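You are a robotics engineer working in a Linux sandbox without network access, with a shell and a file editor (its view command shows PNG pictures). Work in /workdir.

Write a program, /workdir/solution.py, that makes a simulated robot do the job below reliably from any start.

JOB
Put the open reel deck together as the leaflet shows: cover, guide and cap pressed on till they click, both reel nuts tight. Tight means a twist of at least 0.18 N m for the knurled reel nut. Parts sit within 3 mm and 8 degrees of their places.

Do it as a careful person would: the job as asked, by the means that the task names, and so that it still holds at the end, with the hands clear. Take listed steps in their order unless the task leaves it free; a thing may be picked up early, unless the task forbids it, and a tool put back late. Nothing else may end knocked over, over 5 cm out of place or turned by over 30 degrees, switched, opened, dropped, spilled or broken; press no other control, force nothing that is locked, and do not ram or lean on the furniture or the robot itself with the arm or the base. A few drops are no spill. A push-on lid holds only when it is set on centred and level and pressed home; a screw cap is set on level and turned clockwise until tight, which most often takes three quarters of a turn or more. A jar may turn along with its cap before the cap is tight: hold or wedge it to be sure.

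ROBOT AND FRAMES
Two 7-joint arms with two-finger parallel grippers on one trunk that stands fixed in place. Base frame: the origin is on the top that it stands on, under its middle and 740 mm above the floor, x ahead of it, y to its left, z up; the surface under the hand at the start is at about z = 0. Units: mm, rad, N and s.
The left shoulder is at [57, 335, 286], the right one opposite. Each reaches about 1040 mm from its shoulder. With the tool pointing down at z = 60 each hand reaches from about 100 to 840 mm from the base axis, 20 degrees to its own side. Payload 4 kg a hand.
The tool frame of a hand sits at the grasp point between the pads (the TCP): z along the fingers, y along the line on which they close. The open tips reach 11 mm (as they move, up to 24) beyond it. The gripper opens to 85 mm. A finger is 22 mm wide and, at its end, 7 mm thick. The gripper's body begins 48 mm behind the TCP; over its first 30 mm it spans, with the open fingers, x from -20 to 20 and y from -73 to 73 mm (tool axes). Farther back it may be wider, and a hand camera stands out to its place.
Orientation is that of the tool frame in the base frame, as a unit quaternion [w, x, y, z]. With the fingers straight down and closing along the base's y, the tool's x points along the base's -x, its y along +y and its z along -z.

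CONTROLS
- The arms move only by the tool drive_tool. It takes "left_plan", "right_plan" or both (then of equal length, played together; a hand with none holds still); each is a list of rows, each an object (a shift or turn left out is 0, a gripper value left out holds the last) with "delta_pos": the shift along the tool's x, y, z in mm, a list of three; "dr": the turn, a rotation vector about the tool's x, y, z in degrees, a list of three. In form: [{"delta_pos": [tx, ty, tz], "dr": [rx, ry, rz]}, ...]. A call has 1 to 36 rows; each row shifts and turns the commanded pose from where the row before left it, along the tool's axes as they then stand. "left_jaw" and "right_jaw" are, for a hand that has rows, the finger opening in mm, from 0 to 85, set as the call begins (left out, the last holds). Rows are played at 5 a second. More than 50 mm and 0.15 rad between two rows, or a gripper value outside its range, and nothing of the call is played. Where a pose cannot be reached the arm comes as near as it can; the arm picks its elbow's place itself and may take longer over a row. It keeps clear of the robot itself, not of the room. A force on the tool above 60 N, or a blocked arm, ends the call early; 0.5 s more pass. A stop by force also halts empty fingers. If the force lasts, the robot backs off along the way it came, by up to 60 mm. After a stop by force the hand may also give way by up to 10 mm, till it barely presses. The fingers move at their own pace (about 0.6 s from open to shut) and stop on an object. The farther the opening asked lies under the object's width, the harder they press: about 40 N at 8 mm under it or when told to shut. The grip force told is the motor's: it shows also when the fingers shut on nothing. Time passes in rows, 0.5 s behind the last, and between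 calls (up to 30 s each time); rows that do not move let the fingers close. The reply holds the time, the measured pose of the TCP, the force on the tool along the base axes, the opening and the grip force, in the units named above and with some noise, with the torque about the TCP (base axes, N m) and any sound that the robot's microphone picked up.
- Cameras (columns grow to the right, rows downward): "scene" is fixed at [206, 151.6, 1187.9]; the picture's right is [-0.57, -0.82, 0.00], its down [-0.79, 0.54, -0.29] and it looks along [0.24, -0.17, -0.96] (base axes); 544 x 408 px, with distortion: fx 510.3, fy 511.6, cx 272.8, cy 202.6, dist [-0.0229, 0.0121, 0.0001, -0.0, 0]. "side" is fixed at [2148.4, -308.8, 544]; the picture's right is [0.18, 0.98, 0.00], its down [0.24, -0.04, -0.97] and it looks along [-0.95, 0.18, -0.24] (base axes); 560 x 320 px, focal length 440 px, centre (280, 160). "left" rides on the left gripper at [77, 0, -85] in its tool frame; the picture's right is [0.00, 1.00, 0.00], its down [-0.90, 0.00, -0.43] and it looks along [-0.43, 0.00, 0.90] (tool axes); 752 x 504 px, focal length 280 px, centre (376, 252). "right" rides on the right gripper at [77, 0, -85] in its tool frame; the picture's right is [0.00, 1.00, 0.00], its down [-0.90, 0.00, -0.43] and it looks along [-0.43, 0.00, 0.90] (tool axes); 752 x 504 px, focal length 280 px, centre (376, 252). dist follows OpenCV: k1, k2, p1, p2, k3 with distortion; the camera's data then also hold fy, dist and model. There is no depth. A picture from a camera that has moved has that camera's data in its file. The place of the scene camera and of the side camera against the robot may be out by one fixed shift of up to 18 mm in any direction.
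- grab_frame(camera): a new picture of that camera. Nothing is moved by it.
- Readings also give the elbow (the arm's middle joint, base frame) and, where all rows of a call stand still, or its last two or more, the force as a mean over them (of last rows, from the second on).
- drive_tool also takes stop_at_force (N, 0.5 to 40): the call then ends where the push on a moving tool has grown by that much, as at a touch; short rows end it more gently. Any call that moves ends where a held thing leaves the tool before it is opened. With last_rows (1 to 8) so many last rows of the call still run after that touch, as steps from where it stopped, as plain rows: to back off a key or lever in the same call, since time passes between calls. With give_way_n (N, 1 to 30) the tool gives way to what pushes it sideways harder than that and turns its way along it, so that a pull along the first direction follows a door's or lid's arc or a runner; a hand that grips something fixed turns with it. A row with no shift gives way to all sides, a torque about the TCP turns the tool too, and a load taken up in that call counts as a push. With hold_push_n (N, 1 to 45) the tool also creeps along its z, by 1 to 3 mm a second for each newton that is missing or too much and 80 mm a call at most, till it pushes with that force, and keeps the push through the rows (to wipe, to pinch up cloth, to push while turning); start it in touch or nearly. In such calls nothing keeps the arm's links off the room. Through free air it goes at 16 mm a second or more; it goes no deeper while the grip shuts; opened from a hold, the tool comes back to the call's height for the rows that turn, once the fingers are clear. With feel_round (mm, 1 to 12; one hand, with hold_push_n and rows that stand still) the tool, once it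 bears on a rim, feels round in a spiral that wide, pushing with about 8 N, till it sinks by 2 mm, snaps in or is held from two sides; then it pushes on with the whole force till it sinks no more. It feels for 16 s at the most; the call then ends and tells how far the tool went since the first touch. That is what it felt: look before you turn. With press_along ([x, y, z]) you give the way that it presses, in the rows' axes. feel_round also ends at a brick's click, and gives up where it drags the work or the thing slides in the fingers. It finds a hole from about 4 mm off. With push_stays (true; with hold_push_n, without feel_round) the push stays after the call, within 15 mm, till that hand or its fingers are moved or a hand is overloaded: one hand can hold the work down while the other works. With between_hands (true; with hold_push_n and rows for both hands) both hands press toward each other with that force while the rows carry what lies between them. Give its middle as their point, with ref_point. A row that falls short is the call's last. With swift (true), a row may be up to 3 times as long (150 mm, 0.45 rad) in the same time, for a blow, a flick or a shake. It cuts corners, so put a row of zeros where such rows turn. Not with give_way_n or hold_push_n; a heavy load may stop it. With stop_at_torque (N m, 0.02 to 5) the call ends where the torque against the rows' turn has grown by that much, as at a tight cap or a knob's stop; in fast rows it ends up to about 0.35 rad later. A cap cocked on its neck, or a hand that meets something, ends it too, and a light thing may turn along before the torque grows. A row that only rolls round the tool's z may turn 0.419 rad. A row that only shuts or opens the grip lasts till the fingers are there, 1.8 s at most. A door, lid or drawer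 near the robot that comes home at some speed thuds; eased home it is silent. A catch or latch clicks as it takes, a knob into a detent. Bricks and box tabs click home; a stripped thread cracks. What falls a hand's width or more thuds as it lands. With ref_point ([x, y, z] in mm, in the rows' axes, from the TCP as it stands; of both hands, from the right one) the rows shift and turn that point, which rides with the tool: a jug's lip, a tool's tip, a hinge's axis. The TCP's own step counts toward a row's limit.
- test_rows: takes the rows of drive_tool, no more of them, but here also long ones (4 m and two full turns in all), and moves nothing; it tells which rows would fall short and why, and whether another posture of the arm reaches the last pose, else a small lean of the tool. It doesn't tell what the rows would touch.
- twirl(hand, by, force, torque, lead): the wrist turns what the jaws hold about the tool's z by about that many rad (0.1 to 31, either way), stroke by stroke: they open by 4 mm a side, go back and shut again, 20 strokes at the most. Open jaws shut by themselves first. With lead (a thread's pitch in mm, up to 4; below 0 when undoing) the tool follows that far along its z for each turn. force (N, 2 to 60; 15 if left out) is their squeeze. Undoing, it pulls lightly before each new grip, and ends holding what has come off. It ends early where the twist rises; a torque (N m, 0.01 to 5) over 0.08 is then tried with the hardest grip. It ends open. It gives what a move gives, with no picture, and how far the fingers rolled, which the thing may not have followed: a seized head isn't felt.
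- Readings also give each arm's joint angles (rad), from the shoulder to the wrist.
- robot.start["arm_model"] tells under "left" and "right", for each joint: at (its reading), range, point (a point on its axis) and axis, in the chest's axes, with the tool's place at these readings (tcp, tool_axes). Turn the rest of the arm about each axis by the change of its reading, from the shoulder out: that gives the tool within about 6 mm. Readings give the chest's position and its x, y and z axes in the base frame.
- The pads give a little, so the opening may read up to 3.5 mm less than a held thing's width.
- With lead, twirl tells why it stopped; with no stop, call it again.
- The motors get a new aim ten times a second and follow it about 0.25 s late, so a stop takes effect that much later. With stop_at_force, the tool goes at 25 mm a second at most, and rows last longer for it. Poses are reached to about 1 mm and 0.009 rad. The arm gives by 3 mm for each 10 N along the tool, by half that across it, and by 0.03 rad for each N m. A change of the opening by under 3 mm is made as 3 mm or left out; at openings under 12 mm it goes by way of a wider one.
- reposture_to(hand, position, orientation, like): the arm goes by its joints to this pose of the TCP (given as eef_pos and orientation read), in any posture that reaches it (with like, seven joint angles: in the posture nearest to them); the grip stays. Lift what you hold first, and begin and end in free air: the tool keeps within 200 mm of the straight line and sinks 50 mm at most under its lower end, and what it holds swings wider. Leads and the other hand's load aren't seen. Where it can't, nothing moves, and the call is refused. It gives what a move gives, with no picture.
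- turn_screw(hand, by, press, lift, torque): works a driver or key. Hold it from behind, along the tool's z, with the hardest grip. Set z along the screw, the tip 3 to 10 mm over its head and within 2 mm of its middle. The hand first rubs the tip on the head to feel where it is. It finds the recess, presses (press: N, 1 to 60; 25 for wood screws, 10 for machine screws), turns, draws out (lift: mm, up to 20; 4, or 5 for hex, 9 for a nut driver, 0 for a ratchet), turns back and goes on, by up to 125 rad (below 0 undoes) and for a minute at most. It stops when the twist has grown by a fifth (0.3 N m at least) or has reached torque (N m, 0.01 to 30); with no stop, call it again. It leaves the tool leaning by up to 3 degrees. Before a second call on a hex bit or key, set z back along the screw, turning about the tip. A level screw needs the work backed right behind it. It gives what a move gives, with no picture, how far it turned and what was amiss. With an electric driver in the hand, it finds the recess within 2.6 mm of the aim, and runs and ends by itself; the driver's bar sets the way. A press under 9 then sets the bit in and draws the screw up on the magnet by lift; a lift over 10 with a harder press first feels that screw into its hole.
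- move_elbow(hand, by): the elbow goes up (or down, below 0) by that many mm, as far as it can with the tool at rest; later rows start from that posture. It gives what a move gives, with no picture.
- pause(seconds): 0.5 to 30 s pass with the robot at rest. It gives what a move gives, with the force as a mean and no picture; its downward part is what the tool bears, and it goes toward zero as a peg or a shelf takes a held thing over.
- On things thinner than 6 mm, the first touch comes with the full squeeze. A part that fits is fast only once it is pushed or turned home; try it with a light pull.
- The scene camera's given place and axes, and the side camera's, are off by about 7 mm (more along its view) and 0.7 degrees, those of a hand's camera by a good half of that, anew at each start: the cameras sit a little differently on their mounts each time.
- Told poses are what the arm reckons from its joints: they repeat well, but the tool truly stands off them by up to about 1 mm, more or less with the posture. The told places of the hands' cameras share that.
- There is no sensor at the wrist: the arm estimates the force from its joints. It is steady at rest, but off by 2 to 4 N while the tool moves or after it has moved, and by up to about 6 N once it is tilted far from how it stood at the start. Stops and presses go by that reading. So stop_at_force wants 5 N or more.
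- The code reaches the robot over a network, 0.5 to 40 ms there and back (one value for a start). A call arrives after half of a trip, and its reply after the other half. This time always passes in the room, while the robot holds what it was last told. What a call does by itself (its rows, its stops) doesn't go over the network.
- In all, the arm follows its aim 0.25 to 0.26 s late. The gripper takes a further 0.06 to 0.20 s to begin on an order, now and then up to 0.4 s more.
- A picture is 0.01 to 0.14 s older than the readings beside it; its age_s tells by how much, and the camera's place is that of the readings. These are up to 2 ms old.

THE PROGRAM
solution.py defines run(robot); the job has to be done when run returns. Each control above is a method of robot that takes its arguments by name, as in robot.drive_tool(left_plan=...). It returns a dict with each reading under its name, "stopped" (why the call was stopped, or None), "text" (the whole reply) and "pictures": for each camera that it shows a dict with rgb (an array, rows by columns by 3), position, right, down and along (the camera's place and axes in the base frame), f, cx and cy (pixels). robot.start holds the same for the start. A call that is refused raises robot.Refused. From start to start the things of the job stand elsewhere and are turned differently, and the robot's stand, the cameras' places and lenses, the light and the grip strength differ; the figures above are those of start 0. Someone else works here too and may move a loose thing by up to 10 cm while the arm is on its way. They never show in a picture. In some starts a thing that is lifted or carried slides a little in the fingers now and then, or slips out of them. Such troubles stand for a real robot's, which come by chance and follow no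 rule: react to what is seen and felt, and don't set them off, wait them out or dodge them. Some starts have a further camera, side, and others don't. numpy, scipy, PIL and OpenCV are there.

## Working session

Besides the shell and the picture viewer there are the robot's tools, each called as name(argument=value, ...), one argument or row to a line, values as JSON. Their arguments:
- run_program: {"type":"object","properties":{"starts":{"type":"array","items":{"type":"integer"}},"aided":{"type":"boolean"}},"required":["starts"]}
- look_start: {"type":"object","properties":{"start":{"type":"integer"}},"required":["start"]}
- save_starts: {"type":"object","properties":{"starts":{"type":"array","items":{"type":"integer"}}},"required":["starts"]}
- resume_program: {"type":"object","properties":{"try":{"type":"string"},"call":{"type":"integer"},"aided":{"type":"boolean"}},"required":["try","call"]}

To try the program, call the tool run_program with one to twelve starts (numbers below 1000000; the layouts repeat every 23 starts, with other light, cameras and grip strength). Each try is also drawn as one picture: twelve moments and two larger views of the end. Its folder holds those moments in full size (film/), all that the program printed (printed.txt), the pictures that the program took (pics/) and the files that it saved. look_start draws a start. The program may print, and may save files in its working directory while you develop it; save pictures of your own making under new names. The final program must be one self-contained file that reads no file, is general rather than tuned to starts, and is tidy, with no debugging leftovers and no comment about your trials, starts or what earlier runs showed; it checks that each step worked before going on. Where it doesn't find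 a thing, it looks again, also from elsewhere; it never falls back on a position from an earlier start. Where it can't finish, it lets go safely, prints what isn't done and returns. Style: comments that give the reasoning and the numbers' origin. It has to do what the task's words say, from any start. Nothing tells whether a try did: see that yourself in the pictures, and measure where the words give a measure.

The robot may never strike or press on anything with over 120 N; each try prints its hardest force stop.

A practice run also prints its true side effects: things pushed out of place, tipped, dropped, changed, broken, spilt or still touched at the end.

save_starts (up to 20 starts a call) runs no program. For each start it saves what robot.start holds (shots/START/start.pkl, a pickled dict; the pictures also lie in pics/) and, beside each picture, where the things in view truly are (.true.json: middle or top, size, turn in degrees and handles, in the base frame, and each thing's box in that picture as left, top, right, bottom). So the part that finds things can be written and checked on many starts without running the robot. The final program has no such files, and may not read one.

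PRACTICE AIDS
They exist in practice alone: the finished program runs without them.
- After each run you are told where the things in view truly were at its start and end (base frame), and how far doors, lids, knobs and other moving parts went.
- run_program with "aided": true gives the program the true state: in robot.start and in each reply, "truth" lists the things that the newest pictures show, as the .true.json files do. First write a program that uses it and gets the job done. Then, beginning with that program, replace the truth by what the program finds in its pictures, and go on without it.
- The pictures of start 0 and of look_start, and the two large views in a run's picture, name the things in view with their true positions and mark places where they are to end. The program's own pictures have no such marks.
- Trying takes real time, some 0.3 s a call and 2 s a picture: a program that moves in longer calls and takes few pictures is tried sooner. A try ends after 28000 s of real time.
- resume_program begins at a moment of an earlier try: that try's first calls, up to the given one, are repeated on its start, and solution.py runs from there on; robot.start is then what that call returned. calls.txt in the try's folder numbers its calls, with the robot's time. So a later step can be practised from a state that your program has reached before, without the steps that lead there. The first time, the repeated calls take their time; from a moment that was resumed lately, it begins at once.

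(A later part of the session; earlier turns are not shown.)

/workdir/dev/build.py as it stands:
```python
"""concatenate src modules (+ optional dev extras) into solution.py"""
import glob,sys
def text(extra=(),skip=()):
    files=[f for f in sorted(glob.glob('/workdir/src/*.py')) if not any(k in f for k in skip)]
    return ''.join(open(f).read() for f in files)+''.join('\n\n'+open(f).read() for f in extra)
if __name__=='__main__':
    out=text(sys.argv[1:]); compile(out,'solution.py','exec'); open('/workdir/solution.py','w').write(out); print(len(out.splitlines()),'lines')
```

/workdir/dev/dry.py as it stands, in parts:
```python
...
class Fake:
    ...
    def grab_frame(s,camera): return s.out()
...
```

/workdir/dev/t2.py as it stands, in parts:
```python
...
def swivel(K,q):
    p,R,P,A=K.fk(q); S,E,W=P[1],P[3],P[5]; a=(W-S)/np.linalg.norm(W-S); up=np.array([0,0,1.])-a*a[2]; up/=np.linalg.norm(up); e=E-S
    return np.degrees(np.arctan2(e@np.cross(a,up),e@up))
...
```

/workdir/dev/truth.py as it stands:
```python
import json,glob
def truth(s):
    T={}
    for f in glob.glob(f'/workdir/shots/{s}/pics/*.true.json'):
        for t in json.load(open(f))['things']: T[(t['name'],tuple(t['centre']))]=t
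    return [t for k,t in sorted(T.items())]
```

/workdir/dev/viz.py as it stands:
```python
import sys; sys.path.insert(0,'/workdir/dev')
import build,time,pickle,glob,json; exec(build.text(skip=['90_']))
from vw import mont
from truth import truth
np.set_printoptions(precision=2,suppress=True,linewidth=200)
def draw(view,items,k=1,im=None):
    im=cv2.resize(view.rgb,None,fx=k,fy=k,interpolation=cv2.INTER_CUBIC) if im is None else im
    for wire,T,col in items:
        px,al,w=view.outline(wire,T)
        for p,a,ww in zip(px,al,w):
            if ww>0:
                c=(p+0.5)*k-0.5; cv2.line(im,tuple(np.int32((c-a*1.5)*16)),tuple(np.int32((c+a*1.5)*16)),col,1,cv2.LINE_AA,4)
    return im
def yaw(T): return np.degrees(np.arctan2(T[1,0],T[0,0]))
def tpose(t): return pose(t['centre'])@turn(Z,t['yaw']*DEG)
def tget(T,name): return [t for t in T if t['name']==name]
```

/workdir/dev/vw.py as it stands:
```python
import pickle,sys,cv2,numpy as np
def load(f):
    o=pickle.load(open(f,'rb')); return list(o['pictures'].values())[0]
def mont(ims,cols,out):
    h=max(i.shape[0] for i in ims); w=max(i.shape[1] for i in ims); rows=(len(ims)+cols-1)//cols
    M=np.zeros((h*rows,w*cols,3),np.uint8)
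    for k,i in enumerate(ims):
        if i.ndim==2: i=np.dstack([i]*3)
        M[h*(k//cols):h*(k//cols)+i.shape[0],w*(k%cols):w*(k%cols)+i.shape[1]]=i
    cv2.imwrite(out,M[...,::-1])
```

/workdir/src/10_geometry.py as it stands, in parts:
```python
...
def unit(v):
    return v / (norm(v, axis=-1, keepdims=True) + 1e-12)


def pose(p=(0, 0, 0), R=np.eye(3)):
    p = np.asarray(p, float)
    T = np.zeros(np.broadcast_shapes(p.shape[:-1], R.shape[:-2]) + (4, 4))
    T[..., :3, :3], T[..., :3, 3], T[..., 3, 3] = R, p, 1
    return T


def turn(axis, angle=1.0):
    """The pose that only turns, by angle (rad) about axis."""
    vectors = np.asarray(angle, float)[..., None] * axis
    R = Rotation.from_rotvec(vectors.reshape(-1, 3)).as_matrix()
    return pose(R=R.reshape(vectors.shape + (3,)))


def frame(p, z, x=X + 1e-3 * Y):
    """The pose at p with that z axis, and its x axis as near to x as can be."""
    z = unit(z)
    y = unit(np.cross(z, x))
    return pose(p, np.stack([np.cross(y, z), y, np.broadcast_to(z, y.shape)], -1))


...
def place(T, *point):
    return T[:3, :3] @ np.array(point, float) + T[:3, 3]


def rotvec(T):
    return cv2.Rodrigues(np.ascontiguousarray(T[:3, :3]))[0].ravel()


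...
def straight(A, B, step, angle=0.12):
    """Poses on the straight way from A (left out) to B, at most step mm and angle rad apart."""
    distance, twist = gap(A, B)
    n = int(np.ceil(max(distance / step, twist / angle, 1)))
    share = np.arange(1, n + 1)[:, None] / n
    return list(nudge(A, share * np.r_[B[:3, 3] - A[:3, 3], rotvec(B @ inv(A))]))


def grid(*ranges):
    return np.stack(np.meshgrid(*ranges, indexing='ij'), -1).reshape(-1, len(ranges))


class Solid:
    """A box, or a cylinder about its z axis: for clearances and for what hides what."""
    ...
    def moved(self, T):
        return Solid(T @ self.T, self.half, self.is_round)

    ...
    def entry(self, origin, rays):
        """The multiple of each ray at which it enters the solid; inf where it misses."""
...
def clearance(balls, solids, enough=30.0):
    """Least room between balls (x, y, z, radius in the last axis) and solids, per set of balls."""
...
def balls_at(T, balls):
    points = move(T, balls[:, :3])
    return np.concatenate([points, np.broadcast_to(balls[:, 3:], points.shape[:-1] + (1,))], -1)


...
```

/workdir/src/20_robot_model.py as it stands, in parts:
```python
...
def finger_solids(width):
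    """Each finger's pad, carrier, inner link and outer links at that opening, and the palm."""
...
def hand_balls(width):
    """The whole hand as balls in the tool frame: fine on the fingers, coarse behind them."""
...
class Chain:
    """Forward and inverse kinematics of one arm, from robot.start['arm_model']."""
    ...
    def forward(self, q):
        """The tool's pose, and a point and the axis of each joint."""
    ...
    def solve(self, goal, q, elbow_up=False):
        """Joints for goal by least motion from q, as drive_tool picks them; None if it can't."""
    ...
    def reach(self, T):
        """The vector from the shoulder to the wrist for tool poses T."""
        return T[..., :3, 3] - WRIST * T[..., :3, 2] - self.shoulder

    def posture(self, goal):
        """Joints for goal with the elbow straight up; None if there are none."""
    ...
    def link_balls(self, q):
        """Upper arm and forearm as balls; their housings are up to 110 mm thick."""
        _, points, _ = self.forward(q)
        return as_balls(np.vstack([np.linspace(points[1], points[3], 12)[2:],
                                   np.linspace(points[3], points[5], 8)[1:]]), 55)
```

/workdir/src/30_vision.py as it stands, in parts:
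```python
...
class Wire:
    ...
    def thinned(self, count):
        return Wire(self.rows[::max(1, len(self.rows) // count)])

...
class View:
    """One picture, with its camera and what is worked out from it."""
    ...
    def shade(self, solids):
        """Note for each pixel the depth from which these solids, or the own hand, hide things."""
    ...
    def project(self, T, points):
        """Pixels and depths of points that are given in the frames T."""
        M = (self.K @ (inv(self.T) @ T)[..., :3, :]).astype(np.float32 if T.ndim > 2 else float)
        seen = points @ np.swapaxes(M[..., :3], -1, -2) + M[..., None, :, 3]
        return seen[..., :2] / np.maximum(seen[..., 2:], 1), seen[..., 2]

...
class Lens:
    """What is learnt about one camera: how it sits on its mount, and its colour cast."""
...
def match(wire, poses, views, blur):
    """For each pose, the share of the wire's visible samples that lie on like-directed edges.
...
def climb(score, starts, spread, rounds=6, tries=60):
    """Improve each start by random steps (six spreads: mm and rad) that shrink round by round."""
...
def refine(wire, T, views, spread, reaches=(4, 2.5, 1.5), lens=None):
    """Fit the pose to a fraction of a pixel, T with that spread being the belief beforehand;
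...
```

```bash
cd /workdir && cat > src/60_arm.py <<'E'


# ---------------------------------------------------------------------------
# Moving an arm clear of everything that is known.
# ---------------------------------------------------------------------------

class Trouble(Exception):
    """A step did not go as planned."""


class Dropped(Trouble):
    """What the hand held has left it."""


class Arm:
    """One arm with its gripper and camera."""

    ROOM = 14           # mm kept between the hand and anything else on the way
    LINK_ROOM = 4       # the links' balls are roomy already

    def __init__(self, robot, hand, world):
        self.robot, self.hand, self.world = robot, hand, world
        self.chain, self.lens = Chain(robot.start, hand), Lens()
        self.deck = None            # the deck's pose by this arm's own reckoning
        self.held = None            # the part in the fingers ...
        self.in_hand = None         # ... and its pose in the tool frame
        self.note(robot.start)
        self.aim = self.T           # the commanded pose, from which the rows count
        self.jaw = self.width

    def note(self, reply):
        w, x, y, z = reply[self.hand + '_orientation']
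        self.T = pose(reply[self.hand + '_eef_pos'], Rotation.from_quat([x, y, z, w]).as_matrix())
        self.q = np.array(reply[self.hand + '_joint angles'])
        self.width, self.force = reply[self.hand + '_width'], np.array(reply[self.hand + '_ft_force'])
        self.reply = reply
        return reply

    def call(self, control, **arguments):
        try:
            reply = self.note(getattr(self.robot, control)(**arguments))
        except self.robot.Refused as refusal:
            raise Trouble(f'{control} was refused: {refusal}') from None
        if reply['stopped'] or control != 'drive_tool' or 'hold_push_n' in arguments:
            self.aim = self.T
        if self.held and self.jaw == 0 and (self.width < self.held.kind.least_width
                                            or 'left the tool' in (reply['stopped'] or '')):
            part, self.held = self.held, None
            part.T = None
            part.last_seen = (self.T @ self.in_hand)[:3, 3]
            raise Dropped(f'the {part.name} left the fingers')
        return reply

    def drive(self, poses, jaw=None, **options):
        """Play poses as rows; returns why the arm stopped early, or None."""
        if jaw is not None:
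            self.jaw = options[self.hand + '_jaw'] = float(np.clip(jaw, 0, 85))
        for i in range(0, len(poses), 36):
            rows = []
            for T in poses[i:i + 36]:
                step, self.aim = inv(self.aim) @ T, T
                rows.append({'delta_pos': step[:3, 3].tolist(), 'dr': (rotvec(step) / DEG).tolist()})
            stopped = self.call('drive_tool', **{self.hand + '_plan': rows}, **options)['stopped']
            if stopped:
                return stopped
        return None

    def grip(self, jaw):
        """Set the opening and wait for the fingers, which may start 0.6 s late."""
        self.drive([self.aim] * 3, jaw)

    def glide(self, goal, step=12, **options):
        return self.drive(straight(self.aim, goal, step), **options)

    def trim(self, goal, within=0.4):
        """Even out what is left between the measured pose and goal, in free air."""
        for _ in range(3):
            distance, angle = gap(self.T, goal)
            if distance < within and angle < within / 50:
                return
            if distance > 2 or angle > 0.02:
                self.aim = self.T
                self.glide(goal)
            else:
                self.drive([self.aim @ inv(self.T) @ goal] * 2)
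                self.aim = goal

    def look(self):
        picture = self.robot.grab_frame(camera=self.hand)['pictures'][self.hand]
        view = View(picture, self.lens, finger_solids(self.width))
        view.shade(self.world.blinds())
        return view

    # -- planning

    def balls(self):
        hand = hand_balls(self.width)
        return np.vstack([hand, balls_at(self.in_hand, self.held.kind.balls)]) if self.held else hand

    def as_solids(self):
        """This arm as an obstacle for the other one."""
        _, points, _ = self.chain.forward(self.q)
        spine = [points[1], points[3], points[5], place(self.T, 0, 0, 25)]
        return [Solid(frame((a + b) / 2, b - a), (r, r, norm(b - a) / 2 + 30), True)
                for a, b, r in zip(spine, spine[1:], (65, 65, 110))]

    def follow(self, q, poses):
        """The postures that the arm will take along poses, if they are in reach and its links stay clear."""
        postures = []
        for T in poses:
            q = self.chain.solve(T, q)
            if q is None:
                return None
            postures.append(q)
        links = np.array([self.chain.link_balls(q) for q in postures])
        return postures if clearance(links, self.world.obstacles(self, links=True)).min() > self.LINK_ROOM else None

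    def raised(self, T, height):
        """T lifted to that height, and drawn in or out as far as the arm's reach asks."""
        T = pose(Z * max(0, height - T[2, 3])) @ T
        out = self.chain.reach(T)
        level = np.sqrt(max(np.clip(norm(out), *REACH) ** 2 - out[2] ** 2, 1e4))
        return pose(unit(out * (1, 1, 0)) * (level - norm(out[:2]))) @ T

    def route(self, goal, q=None, start=None, balls=None):
        """Poses to goal: up, across by the joints, down; as low as is clear. None if no way is."""
        q, start = (self.q, self.aim) if q is None else (q, start)
        balls = self.balls() if balls is None else balls
        solids = self.world.obstacles(self)
        ends = clearance(balls_at(np.array([start, goal]), balls), solids)
        step = 22 if self.held else 40
        for height in (0, 120, 160, 210, 280, 350):
            a, b = self.raised(start, height), self.raised(goal, height)
            up = self.follow(q, straight(start, a, step))
            far = self.chain.posture(b)
            if up is None or far is None:
                continue
            n = int(np.abs(far - up[-1]).max() / 0.05) + 2
            across = [self.chain.forward(q)[0] for q in np.linspace(up[-1], far, n)[1:-1]]
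            fine = [start]
            for T in [a, *across, b, goal]:
                fine += straight(fine[-1], T, 8, 0.04)
            fine = np.array(fine)
            # Near the ends the way may be as narrow as the ends themselves are.
            away = [norm(fine[:, :3, 3] - T[:3, 3], axis=1) for T in (start, goal)]
            need = np.minimum(self.ROOM, np.minimum(*(e - 0.7 + 0.1 * d for e, d in zip(ends, away))))
            if (clearance(balls_at(fine[::2], balls), solids) < need[::2]).any():
                continue
            path = eased(fine, step)
            if self.follow(q, path):
                return path
        return None

    def travel(self, goal, jaw=None):
        """Go to goal through free air."""
        if jaw is not None and abs(jaw - self.jaw) > 2:
            self.grip(jaw)
        if abs(self.q[2]) > 0.45 and self.T[2, 3] > 130:
            self.straighten(self.aim)
        path = self.route(goal)
        if path is None:
            self.retire()
            path = self.route(goal)
        if path is None:
            raise Trouble(f'the {self.hand} arm finds no clear way')
        stopped = self.drive(path)
        if stopped:
            raise Trouble(stopped)
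        self.trim(goal, 2)

    def straighten(self, goal):
        """Go to goal by the joints, with the elbow up: least-motion moves let it wander off."""
        q = self.chain.posture(goal)
        if q is not None:
            x, y, z, w = Rotation.from_matrix(goal[:3, :3]).as_quat()
            self.call('reposture_to', hand=self.hand, position=goal[:3, 3].tolist(),
                      orientation=[w, x, y, z], like=q.tolist())

    def rest_pose(self):
        """High, turned out to the arm's own side and with the wrist's roll in mid range."""
        out = turn(Z, np.sign(self.chain.shoulder[1]) * 25 * DEG)[:3, 0]
        return frame((self.chain.shoulder * (1, 1, 0) + 400 * out + 370 * Z), -Z, out)

    def retire(self):
        """Go to the rest pose; if no planned way leads there, straight up and then by the joints."""
        rest = self.rest_pose()
        if gap(self.T, rest)[0] < 20:
            return
        path = self.route(rest)
        if path is None or self.drive(path):
            self.glide(self.raised(self.T, rest[2, 3]), 25, stop_at_force=20)
        if path is None or abs(self.q[2]) > 0.2 or gap(self.T, rest)[0] > 20:
            self.straighten(rest)

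    def viewpoint(self, target, distance, earlier=(), slant=10, fresh_roll=False):
        """A pose within reach from which the camera sees target above the fingers: about slant
        degrees off the vertical, from another side than the earlier views, and near at hand."""
        polar, azimuth, roll = (grid([1, 15, 28, 42, 55], np.arange(0, 360, 30), np.arange(0, 360, 30)) * DEG).T
        toward = np.column_stack([np.sin(polar) * np.cos(azimuth), np.sin(polar) * np.sin(azimuth), np.cos(polar)])
        sight = frame(target + distance * toward, -toward) @ turn(Z, roll)
        poses = sight @ inv(CAMERA_IN_TOOL @ turn(X, 10 * DEG))
        out = self.chain.reach(poses)
        cost = (np.abs(polar / DEG - slant) / 25 + 3 * (1 + poses[:, 2, 2])
                - 0.3 * poses[:, :3, 0] @ self.T[:3, 0] - 0.3 * (poses[:, :3, 0] * unit(out)).sum(1))
        for view in earlier:
            cost += 2.5 * np.maximum(0, 1 - norm(toward - unit(view.T[:3, 3] - target), axis=1) / 0.6)
            if fresh_roll:
                cost += 2 * np.maximum(0, poses[:, :3, 1] @ view.T[:3, 0]) ** 2
        for solid in self.world.blinds():
            cost += 3 * (solid.entry(target, toward) < distance)
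        cost[(norm(out, axis=1) < REACH[0]) | (norm(out, axis=1) > REACH[1])] = np.inf
        balls, solids = self.balls(), self.world.obstacles(self)
        for i in np.argsort(cost)[:np.isfinite(cost).sum()]:
            if clearance(balls_at(poses[i], balls), solids) > self.ROOM + 6:
                q = self.chain.posture(poses[i])
                if q is not None and abs(q[6]) < 2.7 and abs(q[5]) > 0.15 and self.follow(q, [poses[i]]):
                    return poses[i]
        raise Trouble(f'the {self.hand} hand finds no place to look from')

    def look_at(self, target, distance, earlier=(), **wishes):
        self.travel(self.viewpoint(target, distance, earlier, **wishes))
        return self.look()


def eased(poses, step):
    """Pick rows from closely spaced poses, at most step mm apart and gentler at both ends."""
    cost = np.cumsum([0] + [max(d / step, a / 0.11) for d, a in map(gap, poses[:-1], poses[1:])])
    rows, last = [], 0
    while last < len(poses) - 1:
        pace = min(1, 0.3 + 0.4 * min(cost[last], cost[-1] - cost[last]))
        last = max(last + 1, np.searchsorted(cost, cost[last] + pace, 'right') - 1)
        rows.append(poses[last])
    return rows
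E
cat > src/50_world.py <<'E'


# ---------------------------------------------------------------------------
# What is known about the table.
# ---------------------------------------------------------------------------

class World:
    """Poses of everything found so far, and the solids that follow from them."""

    def __init__(self):
        self.deck, self.leaflet, self.boards, self.parts, self.arms = None, None, [], [], []

    def blinds(self):
        """The big things that may hide a loose part from a camera."""
        solids = [rod(*arm.chain.shoulder[:2], 48, 0, 340) for arm in self.arms]
        if self.deck is not None:
            solids += [s.moved(self.deck) for s in DECK_BODY]
        if self.leaflet is not None:
            solids.append(LEAFLET_BODY[0].moved(self.leaflet))
        return solids

    def obstacles(self, arm, without=(), links=False):
        """What that arm's hand, or its links, must keep clear of."""
        # Until the leaflet, the tallest thing on the table, is found, it may be anywhere.
        solids = [box(-3000, 3000, -3000, 3000, -500, 265 if self.leaflet is None else 0), *POLE]
        for other in self.arms:
            if other is not arm:
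                solids += other.as_solids()
            if other is not arm or not links:
                solids.append(rod(*other.chain.shoulder[:2], 52, 0, 350))
        if self.leaflet is not None:
            solids += [s.moved(self.leaflet) for s in LEAFLET_BODY]
        if self.deck is not None:
            solids += [s.moved(self.deck) for s in (*DECK_BODY, *DECK_FITTINGS, *POSTS.values())]
        return solids
E
cat > src/70_survey.py <<'E'


# ---------------------------------------------------------------------------
# Finding the deck, the leaflet and the boards.
# ---------------------------------------------------------------------------

LEVEL = np.array([1, 1, 0, 0, 0, 0.008])    # spread of a thing that only shifts and turns on a level


def level_poses(T, xs, ys, degrees):
    """A grid of shifts and turns in the frame T."""
    g = grid(xs, ys, degrees)
    return T @ pose(g * (1, 1, 0)) @ turn(Z, g[:, 2] * DEG)


def search(wire, poses, views, step):
    """The best of poses, which lie about step mm apart, improved; and its score."""
    scores = match(wire.thinned(60), poses, views, 3)
    best, score = climb(lambda T: match(wire, T, views, 1.5), poses[np.argsort(-scores)[:25]], LEVEL * step / 2)
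    return best[0], score[0]


def find_deck(robot, world):
    """Roughly from the scene camera, or else from a hand; the deck's wire scores about 0.65
    on the deck and up to 0.45 elsewhere."""
    poses = level_poses(pose(PLATE * Z), np.arange(200, 850, 12), np.arange(-450, 450, 12), np.arange(0, 360, 6))
    world.deck, score = search(DECK_WIRE, poses, [View(robot.grab_frame(camera='scene')['pictures']['scene'])], 12)
    for arm in world.arms:
        if score > 0.5:
            return
        world.deck = None
        view = arm.look_at(np.array([480, 0.2 * arm.chain.shoulder[1], PLATE]), 450)
        arm.retire()
        world.deck, score = search(DECK_WIRE, poses, [view], 12)
    if score < 0.4:
        raise Trouble('the deck was not found')


def survey_deck(arm, world):
    """Look at the deck from several sides and with several rolls of the hand: that gives both
    its pose, as this arm reckons, and how the camera sits on its mount."""
    views = [arm.look_at(place(world.deck, 0, 0, 0), 400)]
    near = np.arange(-48, 49, 6)
    world.deck, _ = search(DECK_WIRE, level_poses(world.deck, near, near, np.arange(-4, 5, 2)), views, 6)
    if world.leaflet is None:
        front = [views[0]]
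        for x in (-80, 80):
            front.append(arm.look_at(place(world.deck, x, 200, 40), 420, front, slant=30))
        poses = level_poses(world.deck @ pose(-PLATE * Z), np.arange(-160, 161, 10), np.arange(220, 481, 10),
                            np.arange(-36, 37, 3))
        world.leaflet, score = search(LEAFLET_WIRE, poses, front, 10)
        print('leaflet', score)
    for _ in range(3):
        views.append(arm.look_at(place(world.deck, 0, -10, 0), 230, views[1:], slant=25, fresh_roll=True))
    for view in views:
        view.shade([])
    deck = world.deck
    for view in views[1:2]:
        deck, _ = refine(DECK_WIRE, deck, views, (5, 5, 1, 0, 0, 0.02), (10, 8, 6, 4), arm.lens)
    arm.deck, share = refine(DECK_FINE, deck, views, (5, 5, 1, 0.002, 0.002, 0.02), lens=arm.lens)
    world.deck = arm.deck
    print(arm.hand, 'deck', arm.deck[:3, 3], np.degrees(rotvec(arm.deck)), share, arm.lens.mount[:3, 3], np.degrees(rotvec(arm.lens.mount)))
    return views


def survey_side(arm, world, side):
    """Four pictures that cover the table on one side of the deck (side is -1 or 1)."""
    return [arm.look_at(place(world.deck, side * x, y, -PLATE), 300)
            for x, y in ((265, -105), (430, -105), (430, 105), (265, 105))]
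E
cat > dev/e2.py <<'E'
import pickle, time
np.set_printoptions(precision=2,suppress=True,linewidth=200)
REC=[]
_look=Arm.look
def look(self):
    r=self.robot.grab_frame(camera=self.hand); picture=r['pictures'][self.hand]
    view=View(picture,self.lens,finger_solids(self.width)); view.shade(self.world.blinds())
    view.rec=dict(picture={**picture,'rgb':cv2.imencode('.png',picture['rgb'])[1]},hand=self.hand,width=self.width,truth=r.get('truth'))
    return view
Arm.look=look
def run(robot):
    world=World(); world.arms=[Arm(robot,h,world) for h in ('right','left')]
    for arm in world.arms: arm.retire()
    find_deck(robot,world); D={}
    for arm in world.arms:
        D[arm.hand+'_deck']=[v.rec for v in survey_deck(arm,world)]
        side=min((-1,1),key=lambda s:norm(place(world.deck,350*s,0,0)-arm.chain.shoulder) if arm.hand=='right' else 0)
        side=1 if (place(world.deck,350,0,0)[1]>world.deck[1,3])==(arm.hand=='left') else -1
        D[arm.hand+'_side']=[v.rec for v in survey_side(arm,world,side)]; D[arm.hand+'_s']=side
        D[arm.hand+'_mount']=arm.lens.mount; D[arm.hand+'_T']=arm.deck
        arm.retire()
    D['leaflet']=world.leaflet
    pickle.dump(D,open('survey.pkl','wb'))
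    print('cpu',time.process_time(),world.arms[1].reply['text'].split('\n')[-3:],world.arms[1].reply['time'])
E
cat > dev/fake.py <<'E'
"""kinematic stand-in for the robot"""
class Fake:
    class Refused(Exception): pass
    def __init__(s,n):
        s.start=pickle.load(open(f'/workdir/shots/{n}/start.pkl','rb')); s.K={h:Chain(s.start,h) for h in ('left','right')}
        s.q={h:np.array(s.start[h+'_joint angles']) for h in s.K}; s.w={h:85. for h in s.K}; s.n=0; s.rows=0; s.hold={h:0 for h in s.K}
        s.cmd={h:s.K[h].forward(s.q[h])[0] for h in s.K}; s.rep=0; s.start=s.out(); s.maxq3=0
    def out(s):
        o=dict(s.start); o['stopped']=None; s.n+=1
        for h in s.K:
            T=s.K[h].forward(s.q[h])[0]; x,y,z,w=Rotation.from_matrix(T[:3,:3]).as_quat()
            o[h+'_eef_pos']=T[:3,3]; o[h+'_orientation']=[w,x,y,z]; o[h+'_joint angles']=s.q[h]; o[h+'_width']=max(s.w[h],s.hold[h])
        return o
    def drive_tool(s,**k):
        for h in s.K:
            if h+'_jaw' in k: s.w[h]=k[h+'_jaw']
            assert len(k.get(h+'_plan',[]))<=36
            for r in k.get(h+'_plan',[]):
                d=np.array(r.get('delta_pos',[0,0,0])); a=np.array(r.get('dr',[0,0,0]))*DEG; s.rows+=1
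                assert norm(d)<=50 and norm(a)<=0.15,(d,a)
                s.cmd[h]=s.cmd[h]@pose(d)@turn(a); q=s.K[h].solve(s.cmd[h],s.q[h])
                if q is None: print('   fake: row falls short',h,s.cmd[h][:3,3],s.q[h])
                else: s.q[h]=q; s.maxq3=max(s.maxq3,abs(q[2]))
        return s.out()
    def reposture_to(s,hand,position,orientation,like=None):
        s.q[hand]=np.array(like); s.cmd[hand]=s.K[hand].forward(s.q[hand])[0]; s.rep+=1; return s.out()
E
cat > dev/t5.py <<'E'
exec(open('/workdir/dev/viz.py').read()); exec(open('/workdir/dev/fake.py').read())
class FV:
    def __init__(s,T): s.T=T
Arm.look=lambda self: FV(self.T@CAMERA_IN_TOOL)
for s in map(int,sys.argv[1:]):
    r=Fake(s); TT=truth(s); t=time.time()
    world=World(); world.arms=[Arm(r,h,world) for h in ('right','left')]
    for arm in world.arms: arm.retire()
    d=tget(TT,'open reel deck')[0]; world.deck=pose((*d['centre'][:2],68))@turn(Z,d['yaw']*DEG)
    L=tget(TT,'reel deck leaflet')
    def show(a): 
        if len(sys.argv)<4: print(a.hand,a.T[:3,3].round(),a.T[:3,2],a.q,r.rows,r.rep)
    for arm in world.arms:
        views=[arm.look_at(place(world.deck,0,0,0),400)]; show(arm)
        if world.leaflet is None:
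            front=[views[0]]
            for x in (-80,80): front.append(arm.look_at(place(world.deck,x,200,40),420,front,slant=30)); show(arm)
            world.leaflet=pose((*L[0]['centre'][:2],0))@turn(Z,L[0]['yaw']*DEG) if L else world.deck@pose((0,330,-68))
        for _ in range(3): views.append(arm.look_at(place(world.deck,0,-10,0),230,views[1:],slant=25,fresh_roll=True)); show(arm)
        side=1 if (place(world.deck,350,0,0)[1]>world.deck[1,3])==(arm.hand=='left') else -1
        for x,y in ((265,-105),(430,-105),(430,105),(265,105)): arm.look_at(place(world.deck,side*x,y,-PLATE),300); show(arm)
        arm.retire(); show(arm)
    print(s,'calls',r.n,'rows',r.rows,'rep',r.rep,'q3',round(r.maxq3,2),'cpu',round(time.time()-t,1))
E
python3 dev/t5.py 0; python3 dev/t5.py 1 2 3 13 15 20 22
```

```text
right [523. -14. 367.] [ 0.04  0.13 -0.99] [ 0.43  0.55 -0.24  0.95  0.04  1.54 -0.63] 94 1
right [267.  -9. 400.] [ 0.23  0.33 -0.91] [ 0.68 -0.13 -0.27  1.76 -0.04  1.09 -1.53] 106 1
right [280. 175. 388.] [ 0.45  0.27 -0.85] [ 1.03  0.33 -0.51  1.39  0.65  1.19 -0.02] 133 1
right [519.  32. 205.] [-0.1  -0.19 -0.98] [0.74 0.91 0.09 0.77 0.02 1.66 0.32] 146 2
right [525.   9. 205.] [-0.18  0.12 -0.98] [ 0.65  0.79  0.29  1.04 -0.4   1.46 -0.83] 167 2
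right [509.   5. 205.] [ 0.1   0.2  -0.98] [ 1.01  0.61  0.71  1.5  -0.61  1.05 -2.28] 189 2
right [ 385. -233.  204.] [ 0.01 -0.   -1.  ] [ 0.14  0.21 -0.18  2.    0.05  0.94 -1.38] 204 3
right [ 265. -345.  204.] [ 0.01 -0.   -1.  ] [-0.13 -0.11 -0.05  2.33 -0.01  0.91 -0.42] 212 3
right [ 122. -191.  204.] [ 0.01  0.   -1.  ] [ 0.28 -0.33 -0.6   2.42 -0.21  1.   -0.75] 222 3
right [242. -77. 204.] [ 0.01  0.   -1.  ] [ 1.11  0.14  0.18  2.08 -0.02  0.92 -0.41] 231 4
right [ 422. -499.  370.] [ 0. -0. -1.] [-0.44  0.21  0.    1.42  0.    1.51  0.  ] 249 5
left [534.  26. 369.] [ 0.01  0.   -1.  ] [ 0.49  0.65 -0.22  0.75  0.14  1.75 -0.64] 267 5
left [525.   9. 205.] [-0.18  0.12 -0.98] [ 0.49  0.89 -0.3   0.85  0.21  1.64 -0.25] 276 5
left [519.  33. 205.] [-0.1  -0.2  -0.98] [ 0.41  0.64 -0.07  1.31 -0.19  1.2  -1.4 ] 295 5
left [509.   5. 205.] [ 0.1   0.2  -0.98] [ 0.44  0.79 -0.63  1.18  0.63  1.43  1.07] 335 5
left [721. 130. 198.] [ 0.26 -0.01 -0.97] [ 0.4   0.82  0.18  0.99 -0.08  1.08  0.82] 351 6
left [823. 225. 191.] [ 0.35  0.08 -0.93] [ 0.29  1.    0.32  0.69 -0.14  1.12  0.45] 360 6
left [731. 375. 202.] [ 0.1   0.09 -0.99] [ 0.08  0.89  0.29  0.82 -0.15  1.34  0.65] 368 6
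left [630. 282. 204.] [ 0.01 -0.   -1.  ] [ 0.22  0.7   0.26  1.19 -0.18  1.26  0.55] 375 6
left [423. 499. 370.] [ 0.  0. -1.] [-0.44  0.21  0.    1.42  0.    1.51  0.  ] 388 7
0 calls 32 rows 388 rep 7 q3 0.79 cpu 0.7
1 calls 32 rows 402 rep 5 q3 0.81 cpu 0.6
2 calls 33 rows 395 rep 7 q3 1.1 cpu 0.7
3 calls 32 rows 398 rep 6 q3 0.92 cpu 0.6
13 calls 31 rows 400 rep 6 q3 1.33 cpu 0.7
15 calls 35 rows 375 rep 9 q3 1.23 cpu 0.7
20 calls 34 rows 383 rep 8 q3 1.08 cpu 0.6
22 calls 29 rows 389 rep 4 q3 1.25 cpu 0.7
```

```bash
cd /workdir && python3 - <<'E'
s=open('src/60_arm.py').read()
s=s.replace('''        if abs(self.q[2]) > 0.45 and self.T[2, 3] > 130:
            self.straighten(self.aim)
''','')
open('src/60_arm.py','w').write(s)
s=open('dev/fake.py').read()
s=s.replace("else: s.q[h]=q; s.maxq3=max(s.maxq3,abs(q[2]))","else: s.q[h]=q; s.maxq3=max(s.maxq3,abs(swivel(s.K[h],q)))")
s+='''def swivel(C,q):
    _,P,_=C.forward(q); a=unit(P[5]-P[1]); e=P[3]-P[1]; side=unit(np.cross(Z,a)); return np.degrees(np.arctan2(e@side,e@np.cross(a,side)))
'''
open('dev/fake.py','w').write(s)
E
sed -i 's/a.q,r.rows/a.q,round(swivel(a.chain,a.q)),r.rows/' dev/t5.py; python3 dev/t5.py 0; python3 dev/t5.py $(seq 1 22)
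```

```text
right [523. -14. 367.] [ 0.04  0.13 -0.99] [ 0.43  0.55 -0.24  0.95  0.04  1.54 -0.63] -10 94 1
right [267.  -9. 400.] [ 0.23  0.33 -0.91] [ 0.68 -0.13 -0.27  1.76 -0.04  1.09 -1.53] 4 106 1
right [280. 175. 388.] [ 0.45  0.27 -0.85] [ 1.03  0.33 -0.51  1.39  0.65  1.19 -0.02] -12 133 1
right [519.  32. 205.] [-0.1  -0.19 -0.98] [ 0.6   0.94 -0.35  0.76  0.34  1.69  0.16] -18 146 1
right [525.   9. 205.] [-0.18  0.12 -0.98] [ 0.45  0.79 -0.17  1.03 -0.08  1.41 -1.02] -8 165 1
right [509.   5. 205.] [ 0.1   0.2  -0.98] [ 0.73  0.55  0.25  1.49 -0.31  0.95 -2.52] 7 185 1
right [ 385. -233.  204.] [ 0.01 -0.   -1.  ] [ 0.38  0.2   0.11  2.   -0.02  0.94 -1.3 ] 1 200 1
right [ 265. -345.  204.] [ 0.01 -0.   -1.  ] [ 0.16 -0.12  0.21  2.34  0.03  0.91 -0.47] -2 208 1
right [ 122. -191.  204.] [ 0.01  0.   -1.  ] [ 0.58 -0.28 -0.42  2.42 -0.13  0.97 -0.91] 12 217 1
right [242. -77. 204.] [ 0.01  0.   -1.  ] [ 0.63  0.16 -0.36  2.06  0.08  0.92 -0.53] -4 225 1
right [ 422. -499.  370.] [ 0. -0. -1.] [-0.44  0.21  0.    1.42  0.    1.51  0.  ] 0 243 2
left [534.  26. 369.] [ 0.01  0.   -1.  ] [ 0.49  0.65 -0.22  0.75  0.14  1.75 -0.64] 11 261 2
left [525.   9. 205.] [-0.18  0.12 -0.98] [ 0.49  0.89 -0.3   0.85  0.21  1.64 -0.25] 15 270 2
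left [519.  33. 205.] [-0.1  -0.2  -0.98] [ 0.41  0.64 -0.07  1.31 -0.19  1.2  -1.4 ] 3 289 2
left [509.   5. 205.] [ 0.1   0.2  -0.98] [ 0.44  0.79 -0.63  1.18  0.63  1.43  1.07] 27 329 2
left [721. 130. 198.] [ 0.26 -0.01 -0.97] [ 0.14  0.87 -0.45  0.98  0.47  1.13  0.53] 22 345 2
left [823. 225. 191.] [ 0.35  0.08 -0.93] [ 0.11  1.02 -0.3   0.67  0.45  1.16  0.23] 17 354 2
left [731. 375. 202.] [ 0.1   0.09 -0.99] [-0.15  0.92 -0.34  0.8   0.38  1.36  0.41] 18 363 2
left [630. 282. 204.] [ 0.01 -0.   -1.  ] [-0.12  0.73 -0.4   1.17  0.28  1.28  0.24] 17 370 2
left [423. 499. 370.] [ 0. -0. -1.] [-0.58  0.21 -0.19  1.42  0.04  1.51 -0.04] 3 384 2
0 calls 27 rows 384 rep 2 q3 27.21 cpu 0.7
1 calls 27 rows 398 rep 1 q3 26.2 cpu 0.7
2 calls 28 rows 388 rep 3 q3 34.7 cpu 0.7
3 calls 27 rows 403 rep 1 q3 27.78 cpu 0.7
4 calls 28 rows 385 rep 2 q3 39.03 cpu 0.7
5 calls 29 rows 400 rep 3 q3 42.59 cpu 0.7
6 calls 28 rows 401 rep 2 q3 39.34 cpu 0.7
7 calls 28 rows 394 rep 2 q3 34.59 cpu 0.6
8 calls 27 rows 392 rep 2 q3 36.83 cpu 0.6
9 calls 27 rows 381 rep 2 q3 34.92 cpu 0.6
10 calls 29 rows 407 rep 3 q3 47.44 cpu 0.7
11 calls 27 rows 383 rep 3 q3 46.72 cpu 0.6
12 calls 27 rows 389 rep 2 q3 31.34 cpu 0.7
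13 calls 24 rows 400 rep 0 q3 29.85 cpu 0.7
14 calls 28 rows 397 rep 2 q3 38.24 cpu 0.6
15 calls 27 rows 372 rep 2 q3 37.89 cpu 0.6
16 calls 28 rows 399 rep 2 q3 28.76 cpu 0.6
17 calls 29 rows 391 rep 3 q3 29.25 cpu 0.6
18 calls 27 rows 387 rep 3 q3 30.32 cpu 0.6
19 calls 26 rows 387 rep 1 q3 33.48 cpu 0.6
20 calls 26 rows 376 rep 1 q3 33.64 cpu 0.6
21 calls 28 rows 407 rep 2 q3 48.62 cpu 0.7
22 calls 27 rows 390 rep 2 q3 37.45 cpu 0.7
```

```bash
cd /workdir && python3 dev/build.py dev/e2.py
```

```text
894 lines
```

run_program(
  starts=[6,15],
  aided=true,
)

```text
start 6: the program ran to its end; ended at 104 s after 48 calls; force stops 0; side effects: none; picture: runs/009_start6/film.png
truly, at the start (base frame, mm): open reel deck middle [482.0, 22.0, 53.0], turned 40.0 degrees; reel platter middle [328.0, -298.0, 16.0], turned 58.0 degrees; silver tape reel middle [246.0, -165.0, 50.0], turned 19.0 degrees; reel platter middle [770.0, 263.0, 16.0], turned 168.0 degrees; empty red reel middle [650.0, 271.0, 50.0], turned 67.0 degrees; rubber pinch roller middle [775.0, 129.0, 16.0], turned 64.0 degrees; knurled reel nut middle [269.0, -100.0, 18.0], turned -56.0 degrees; knurled reel nut middle [850.0, 355.0, 9.0], turned 58.0 degrees; roller cap middle [326.0, -384.0, 16.0], turned -142.0 degrees; brass tape guide middle [403.0, -183.0, 12.0], turned -53.0 degrees; head cover middle [673.0, 160.0, 21.0], turned 96.0 degrees; reel deck leaflet middle [263.0, 244.0, 133.0], turned 57.0 degrees; reel board middle [293.0, -223.0, 27.0], turned 39.0 degrees; roller board middle [705.0, 220.0, 27.0], turned 47.0 degrees
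truly, at the end (base frame, mm): open reel deck middle [482.0, 22.0, 53.0], turned 40.0 degrees; reel platter middle [328.0, -298.0, 16.0], turned 58.0 degrees; silver tape reel middle [246.0, -165.0, 50.0], turned 19.0 degrees; reel platter middle [770.0, 263.0, 16.0], turned 168.0 degrees; empty red reel middle [650.0, 271.0, 50.0], turned 67.0 degrees; rubber pinch roller middle [775.0, 129.0, 16.0], turned 64.0 degrees; knurled reel nut middle [269.0, -100.0, 18.0], turned -56.0 degrees; knurled reel nut middle [850.0, 355.0, 9.0], turned 58.0 degrees; roller cap middle [326.0, -384.0, 16.0], turned -142.0 degrees; brass tape guide middle [403.0, -183.0, 12.0], turned -53.0 degrees; head cover middle [673.0, 160.0, 21.0], turned 96.0 degrees; reel deck leaflet middle [263.0, 244.0, 133.0], turned 57.0 degrees; blue synth lead middle [624.0, 533.0, 2.0]; green synth lead middle [656.0, 566.0, 2.0]
leaflet 0.5839318544166523
right deck [484.52  19.9   66.2 ] [-0.04 -0.02 39.86] 0.9648894668400521 [-2.05  2.11 -6.19] [-0.28  0.17 -0.08]
left deck [483.64  20.92  65.74] [-0.09 -0.02 39.72] 0.9536679536679536 [ 1.42 -4.26  6.21] [-0.58  0.56  0.14]
cpu 7.443574063 ["left joints allow a turn about the tool's z of: [3.142, -3.142]", 'chest position: [0.0, -0.1, 285.8]', 'chest axes: [[1.0, 0.0, 0.0], [0.0, 1.0, 0.0], [0.0, 0.0, 1.0]]'] 104.0

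start 15: the program ran to its end; ended at 98 s after 46 calls; force stops 0; side effects: none; picture: runs/009_start15/film.png
truly, at the start (base frame, mm): open reel deck middle [477.0, -18.0, 53.0], turned 135.0 degrees; reel platter middle [736.0, -60.0, 16.0], turned -152.0 degrees; silver tape reel middle [656.0, -265.0, 50.0], turned 117.0 degrees; reel platter middle [351.0, 154.0, 15.0], turned 62.0 degrees; empty red reel middle [216.0, 159.0, 50.0], turned 155.0 degrees; rubber pinch roller middle [310.0, 391.0, 13.0], turned -99.0 degrees; knurled reel nut middle [751.0, -158.0, 18.0], turned 148.0 degrees; knurled reel nut middle [163.0, 325.0, 9.0], turned 10.0 degrees; roller cap middle [864.0, -146.0, 16.0], turned 56.0 degrees; brass tape guide middle [790.0, -370.0, 9.0], turned -31.0 degrees; head cover middle [127.0, 157.0, 21.0], turned 36.0 degrees; reel deck leaflet middle [242.0, -256.0, 133.0], turned 130.0 degrees; roller board middle [269.0, 212.0, 27.0], turned 135.0 degrees; reel board middle [707.0, -210.0, 27.0], turned 137.0 degrees; red synth plug middle [697.0, -442.0, 7.0], turned 135.0 degrees; red synth plug middle [714.0, -460.0, 7.0], turned 135.0 degrees
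truly, at the end (base frame, mm): open reel deck middle [477.0, -18.0, 53.0], turned 135.0 degrees; reel platter middle [736.0, -60.0, 16.0], turned -152.0 degrees; silver tape reel middle [656.0, -265.0, 50.0], turned 117.0 degrees; reel platter middle [351.0, 154.0, 15.0], turned 62.0 degrees; empty red reel middle [216.0, 159.0, 50.0], turned 155.0 degrees; rubber pinch roller middle [310.0, 391.0, 13.0], turned -99.0 degrees; knurled reel nut middle [751.0, -158.0, 18.0], turned 148.0 degrees; knurled reel nut middle [163.0, 325.0, 9.0], turned 10.0 degrees; roller cap middle [864.0, -146.0, 16.0], turned 56.0 degrees; brass tape guide middle [790.0, -370.0, 9.0], turned -31.0 degrees; head cover middle [127.0, 157.0, 21.0], turned 36.0 degrees; left monitor speaker middle [226.0, -806.0, 180.0], turned -135.0 degrees; reel deck leaflet middle [242.0, -256.0, 133.0], turned 130.0 degrees; red synth lead middle [624.0, -534.0, 2.0]; yellow synth lead middle [656.0, -566.0, 2.0]
leaflet 0.6634890587775262
right deck [479.38 -16.96  68.08] [ -0.07   0.08 135.2 ] 0.9810844892812106 [ 2.24 -2.21  2.62] [-0.35 -0.42 -0.24]
left deck [478.36 -16.    67.21] [ -0.09   0.03 135.05] 0.9759188846641318 [2.27 2.49 1.54] [-0.39  0.24  0.08]
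cpu 7.265341282 ["left joints allow a turn about the tool's z of: [3.142, -3.142]", 'chest position: [0.1, -0.1, 285.6]', 'chest axes: [[1.0, 0.0001, 0.0], [-0.0001, 1.0, 0.0], [0.0, 0.0, 1.0]]'] 98.4
```

```bash
cd /workdir && cat >> dev/viz.py <<'E'
def toview(rec,lens):
    v=View({**rec['picture'],'rgb':cv2.imdecode(rec['picture']['rgb'],1)},lens,finger_solids(rec['width'])); v.rec=rec; return v
def survey(path):
    D=pickle.load(open(path,'rb')); D['lens']={}
    for h in ('right','left'):
        L=D['lens'][h]=Lens(); L.mount=D[h+'_mount']
        for k in ('_deck','_side'): D[h+k]=[toview(r,L) for r in D[h+k]]
    return D
E
cat > dev/t6.py <<'E'
exec(open('/workdir/dev/viz.py').read())
D=survey(sys.argv[1]); ims=[]
for h in ('right','left'):
    for v in D[h+'_deck'][:2 if h=='right' else 1]+D[h+'_deck'][-1:]*(h=='right')+D[h+'_side']:
        ims.append(cv2.resize(draw(v,[(DECK_WIRE,D[h+'_T'],(0,255,0)),(LEAFLET_WIRE,D['leaflet'],(255,0,255))]),None,fx=0.7,fy=0.7,interpolation=cv2.INTER_AREA))
mont(ims,3,'v/a.png'); print(D['leaflet'][:3,3],yaw(D['leaflet']))
E
python3 dev/t6.py runs/009_start6/survey.pkl
```

```text
[267.8  243.54   0.  ] 56.92836550085059
```

View /workdir/v/a.png

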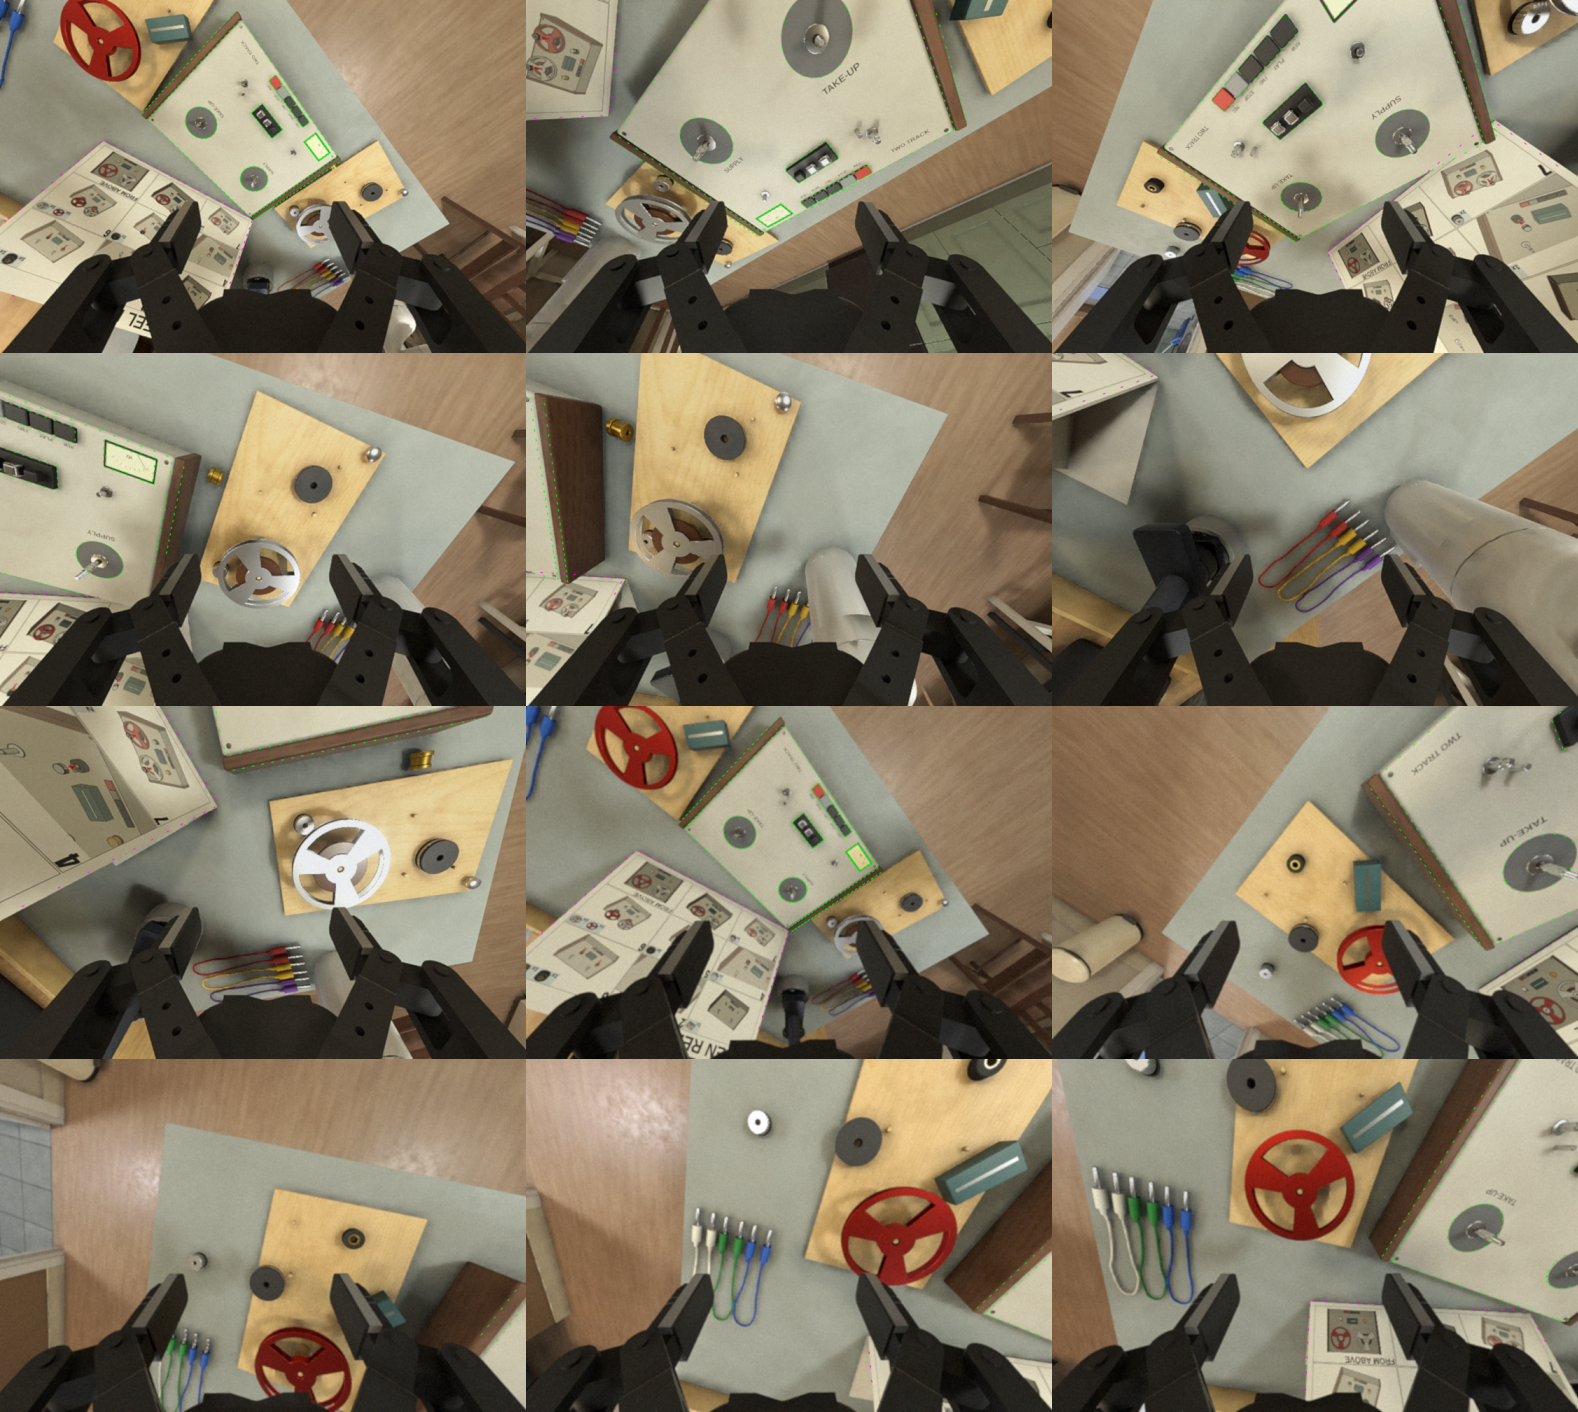

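```bash
cd /workdir && cat > dev/t7.py <<'E'
exec(open('/workdir/dev/viz.py').read())
from vw import load
def crop(v,p,mm=24,n=380):
    px,d=v.project(np.eye(4),np.array([p],float)); r=mm*279.9/d[0]; k=n/(2*r)
    M=np.array([[k,0,n/2-k*px[0,0]],[0,k,n/2-k*px[0,1]]]); return cv2.warpAffine(v.rgb,M,(n,n),flags=cv2.INTER_CUBIC)
D=survey('runs/009_start6/survey.pkl'); ims=[]
for i in (0,1,3): ims.append(crop(D['right_side'][i],(403,-183,12)))
ims.append(crop(D['left_side'][2],(850,355,9)))
for n in ('cap','roller'):
    for k in range(3):
        im=load(f'runs/006_start11/{n}_v{k}.pkl')['rgb']; ims.append(cv2.resize(im[140:250,321:431],None,fx=3.45,fy=3.45,interpolation=cv2.INTER_CUBIC))
im=load(f'runs/006_start11/nut_held.pkl')['rgb']; ims.append(cv2.resize(im[265:365,331:431],None,fx=3.8,fy=3.8,interpolation=cv2.INTER_CUBIC))
im=load(f'runs/007_start11/v22.pkl')['rgb']; ims.append(cv2.resize(im[265:345,455:535],None,fx=4.75,fy=4.75,interpolation=cv2.INTER_CUBIC))
mont(ims,4,'v/a.png')
E
python3 dev/t7.py
```

```text
(no output)
```

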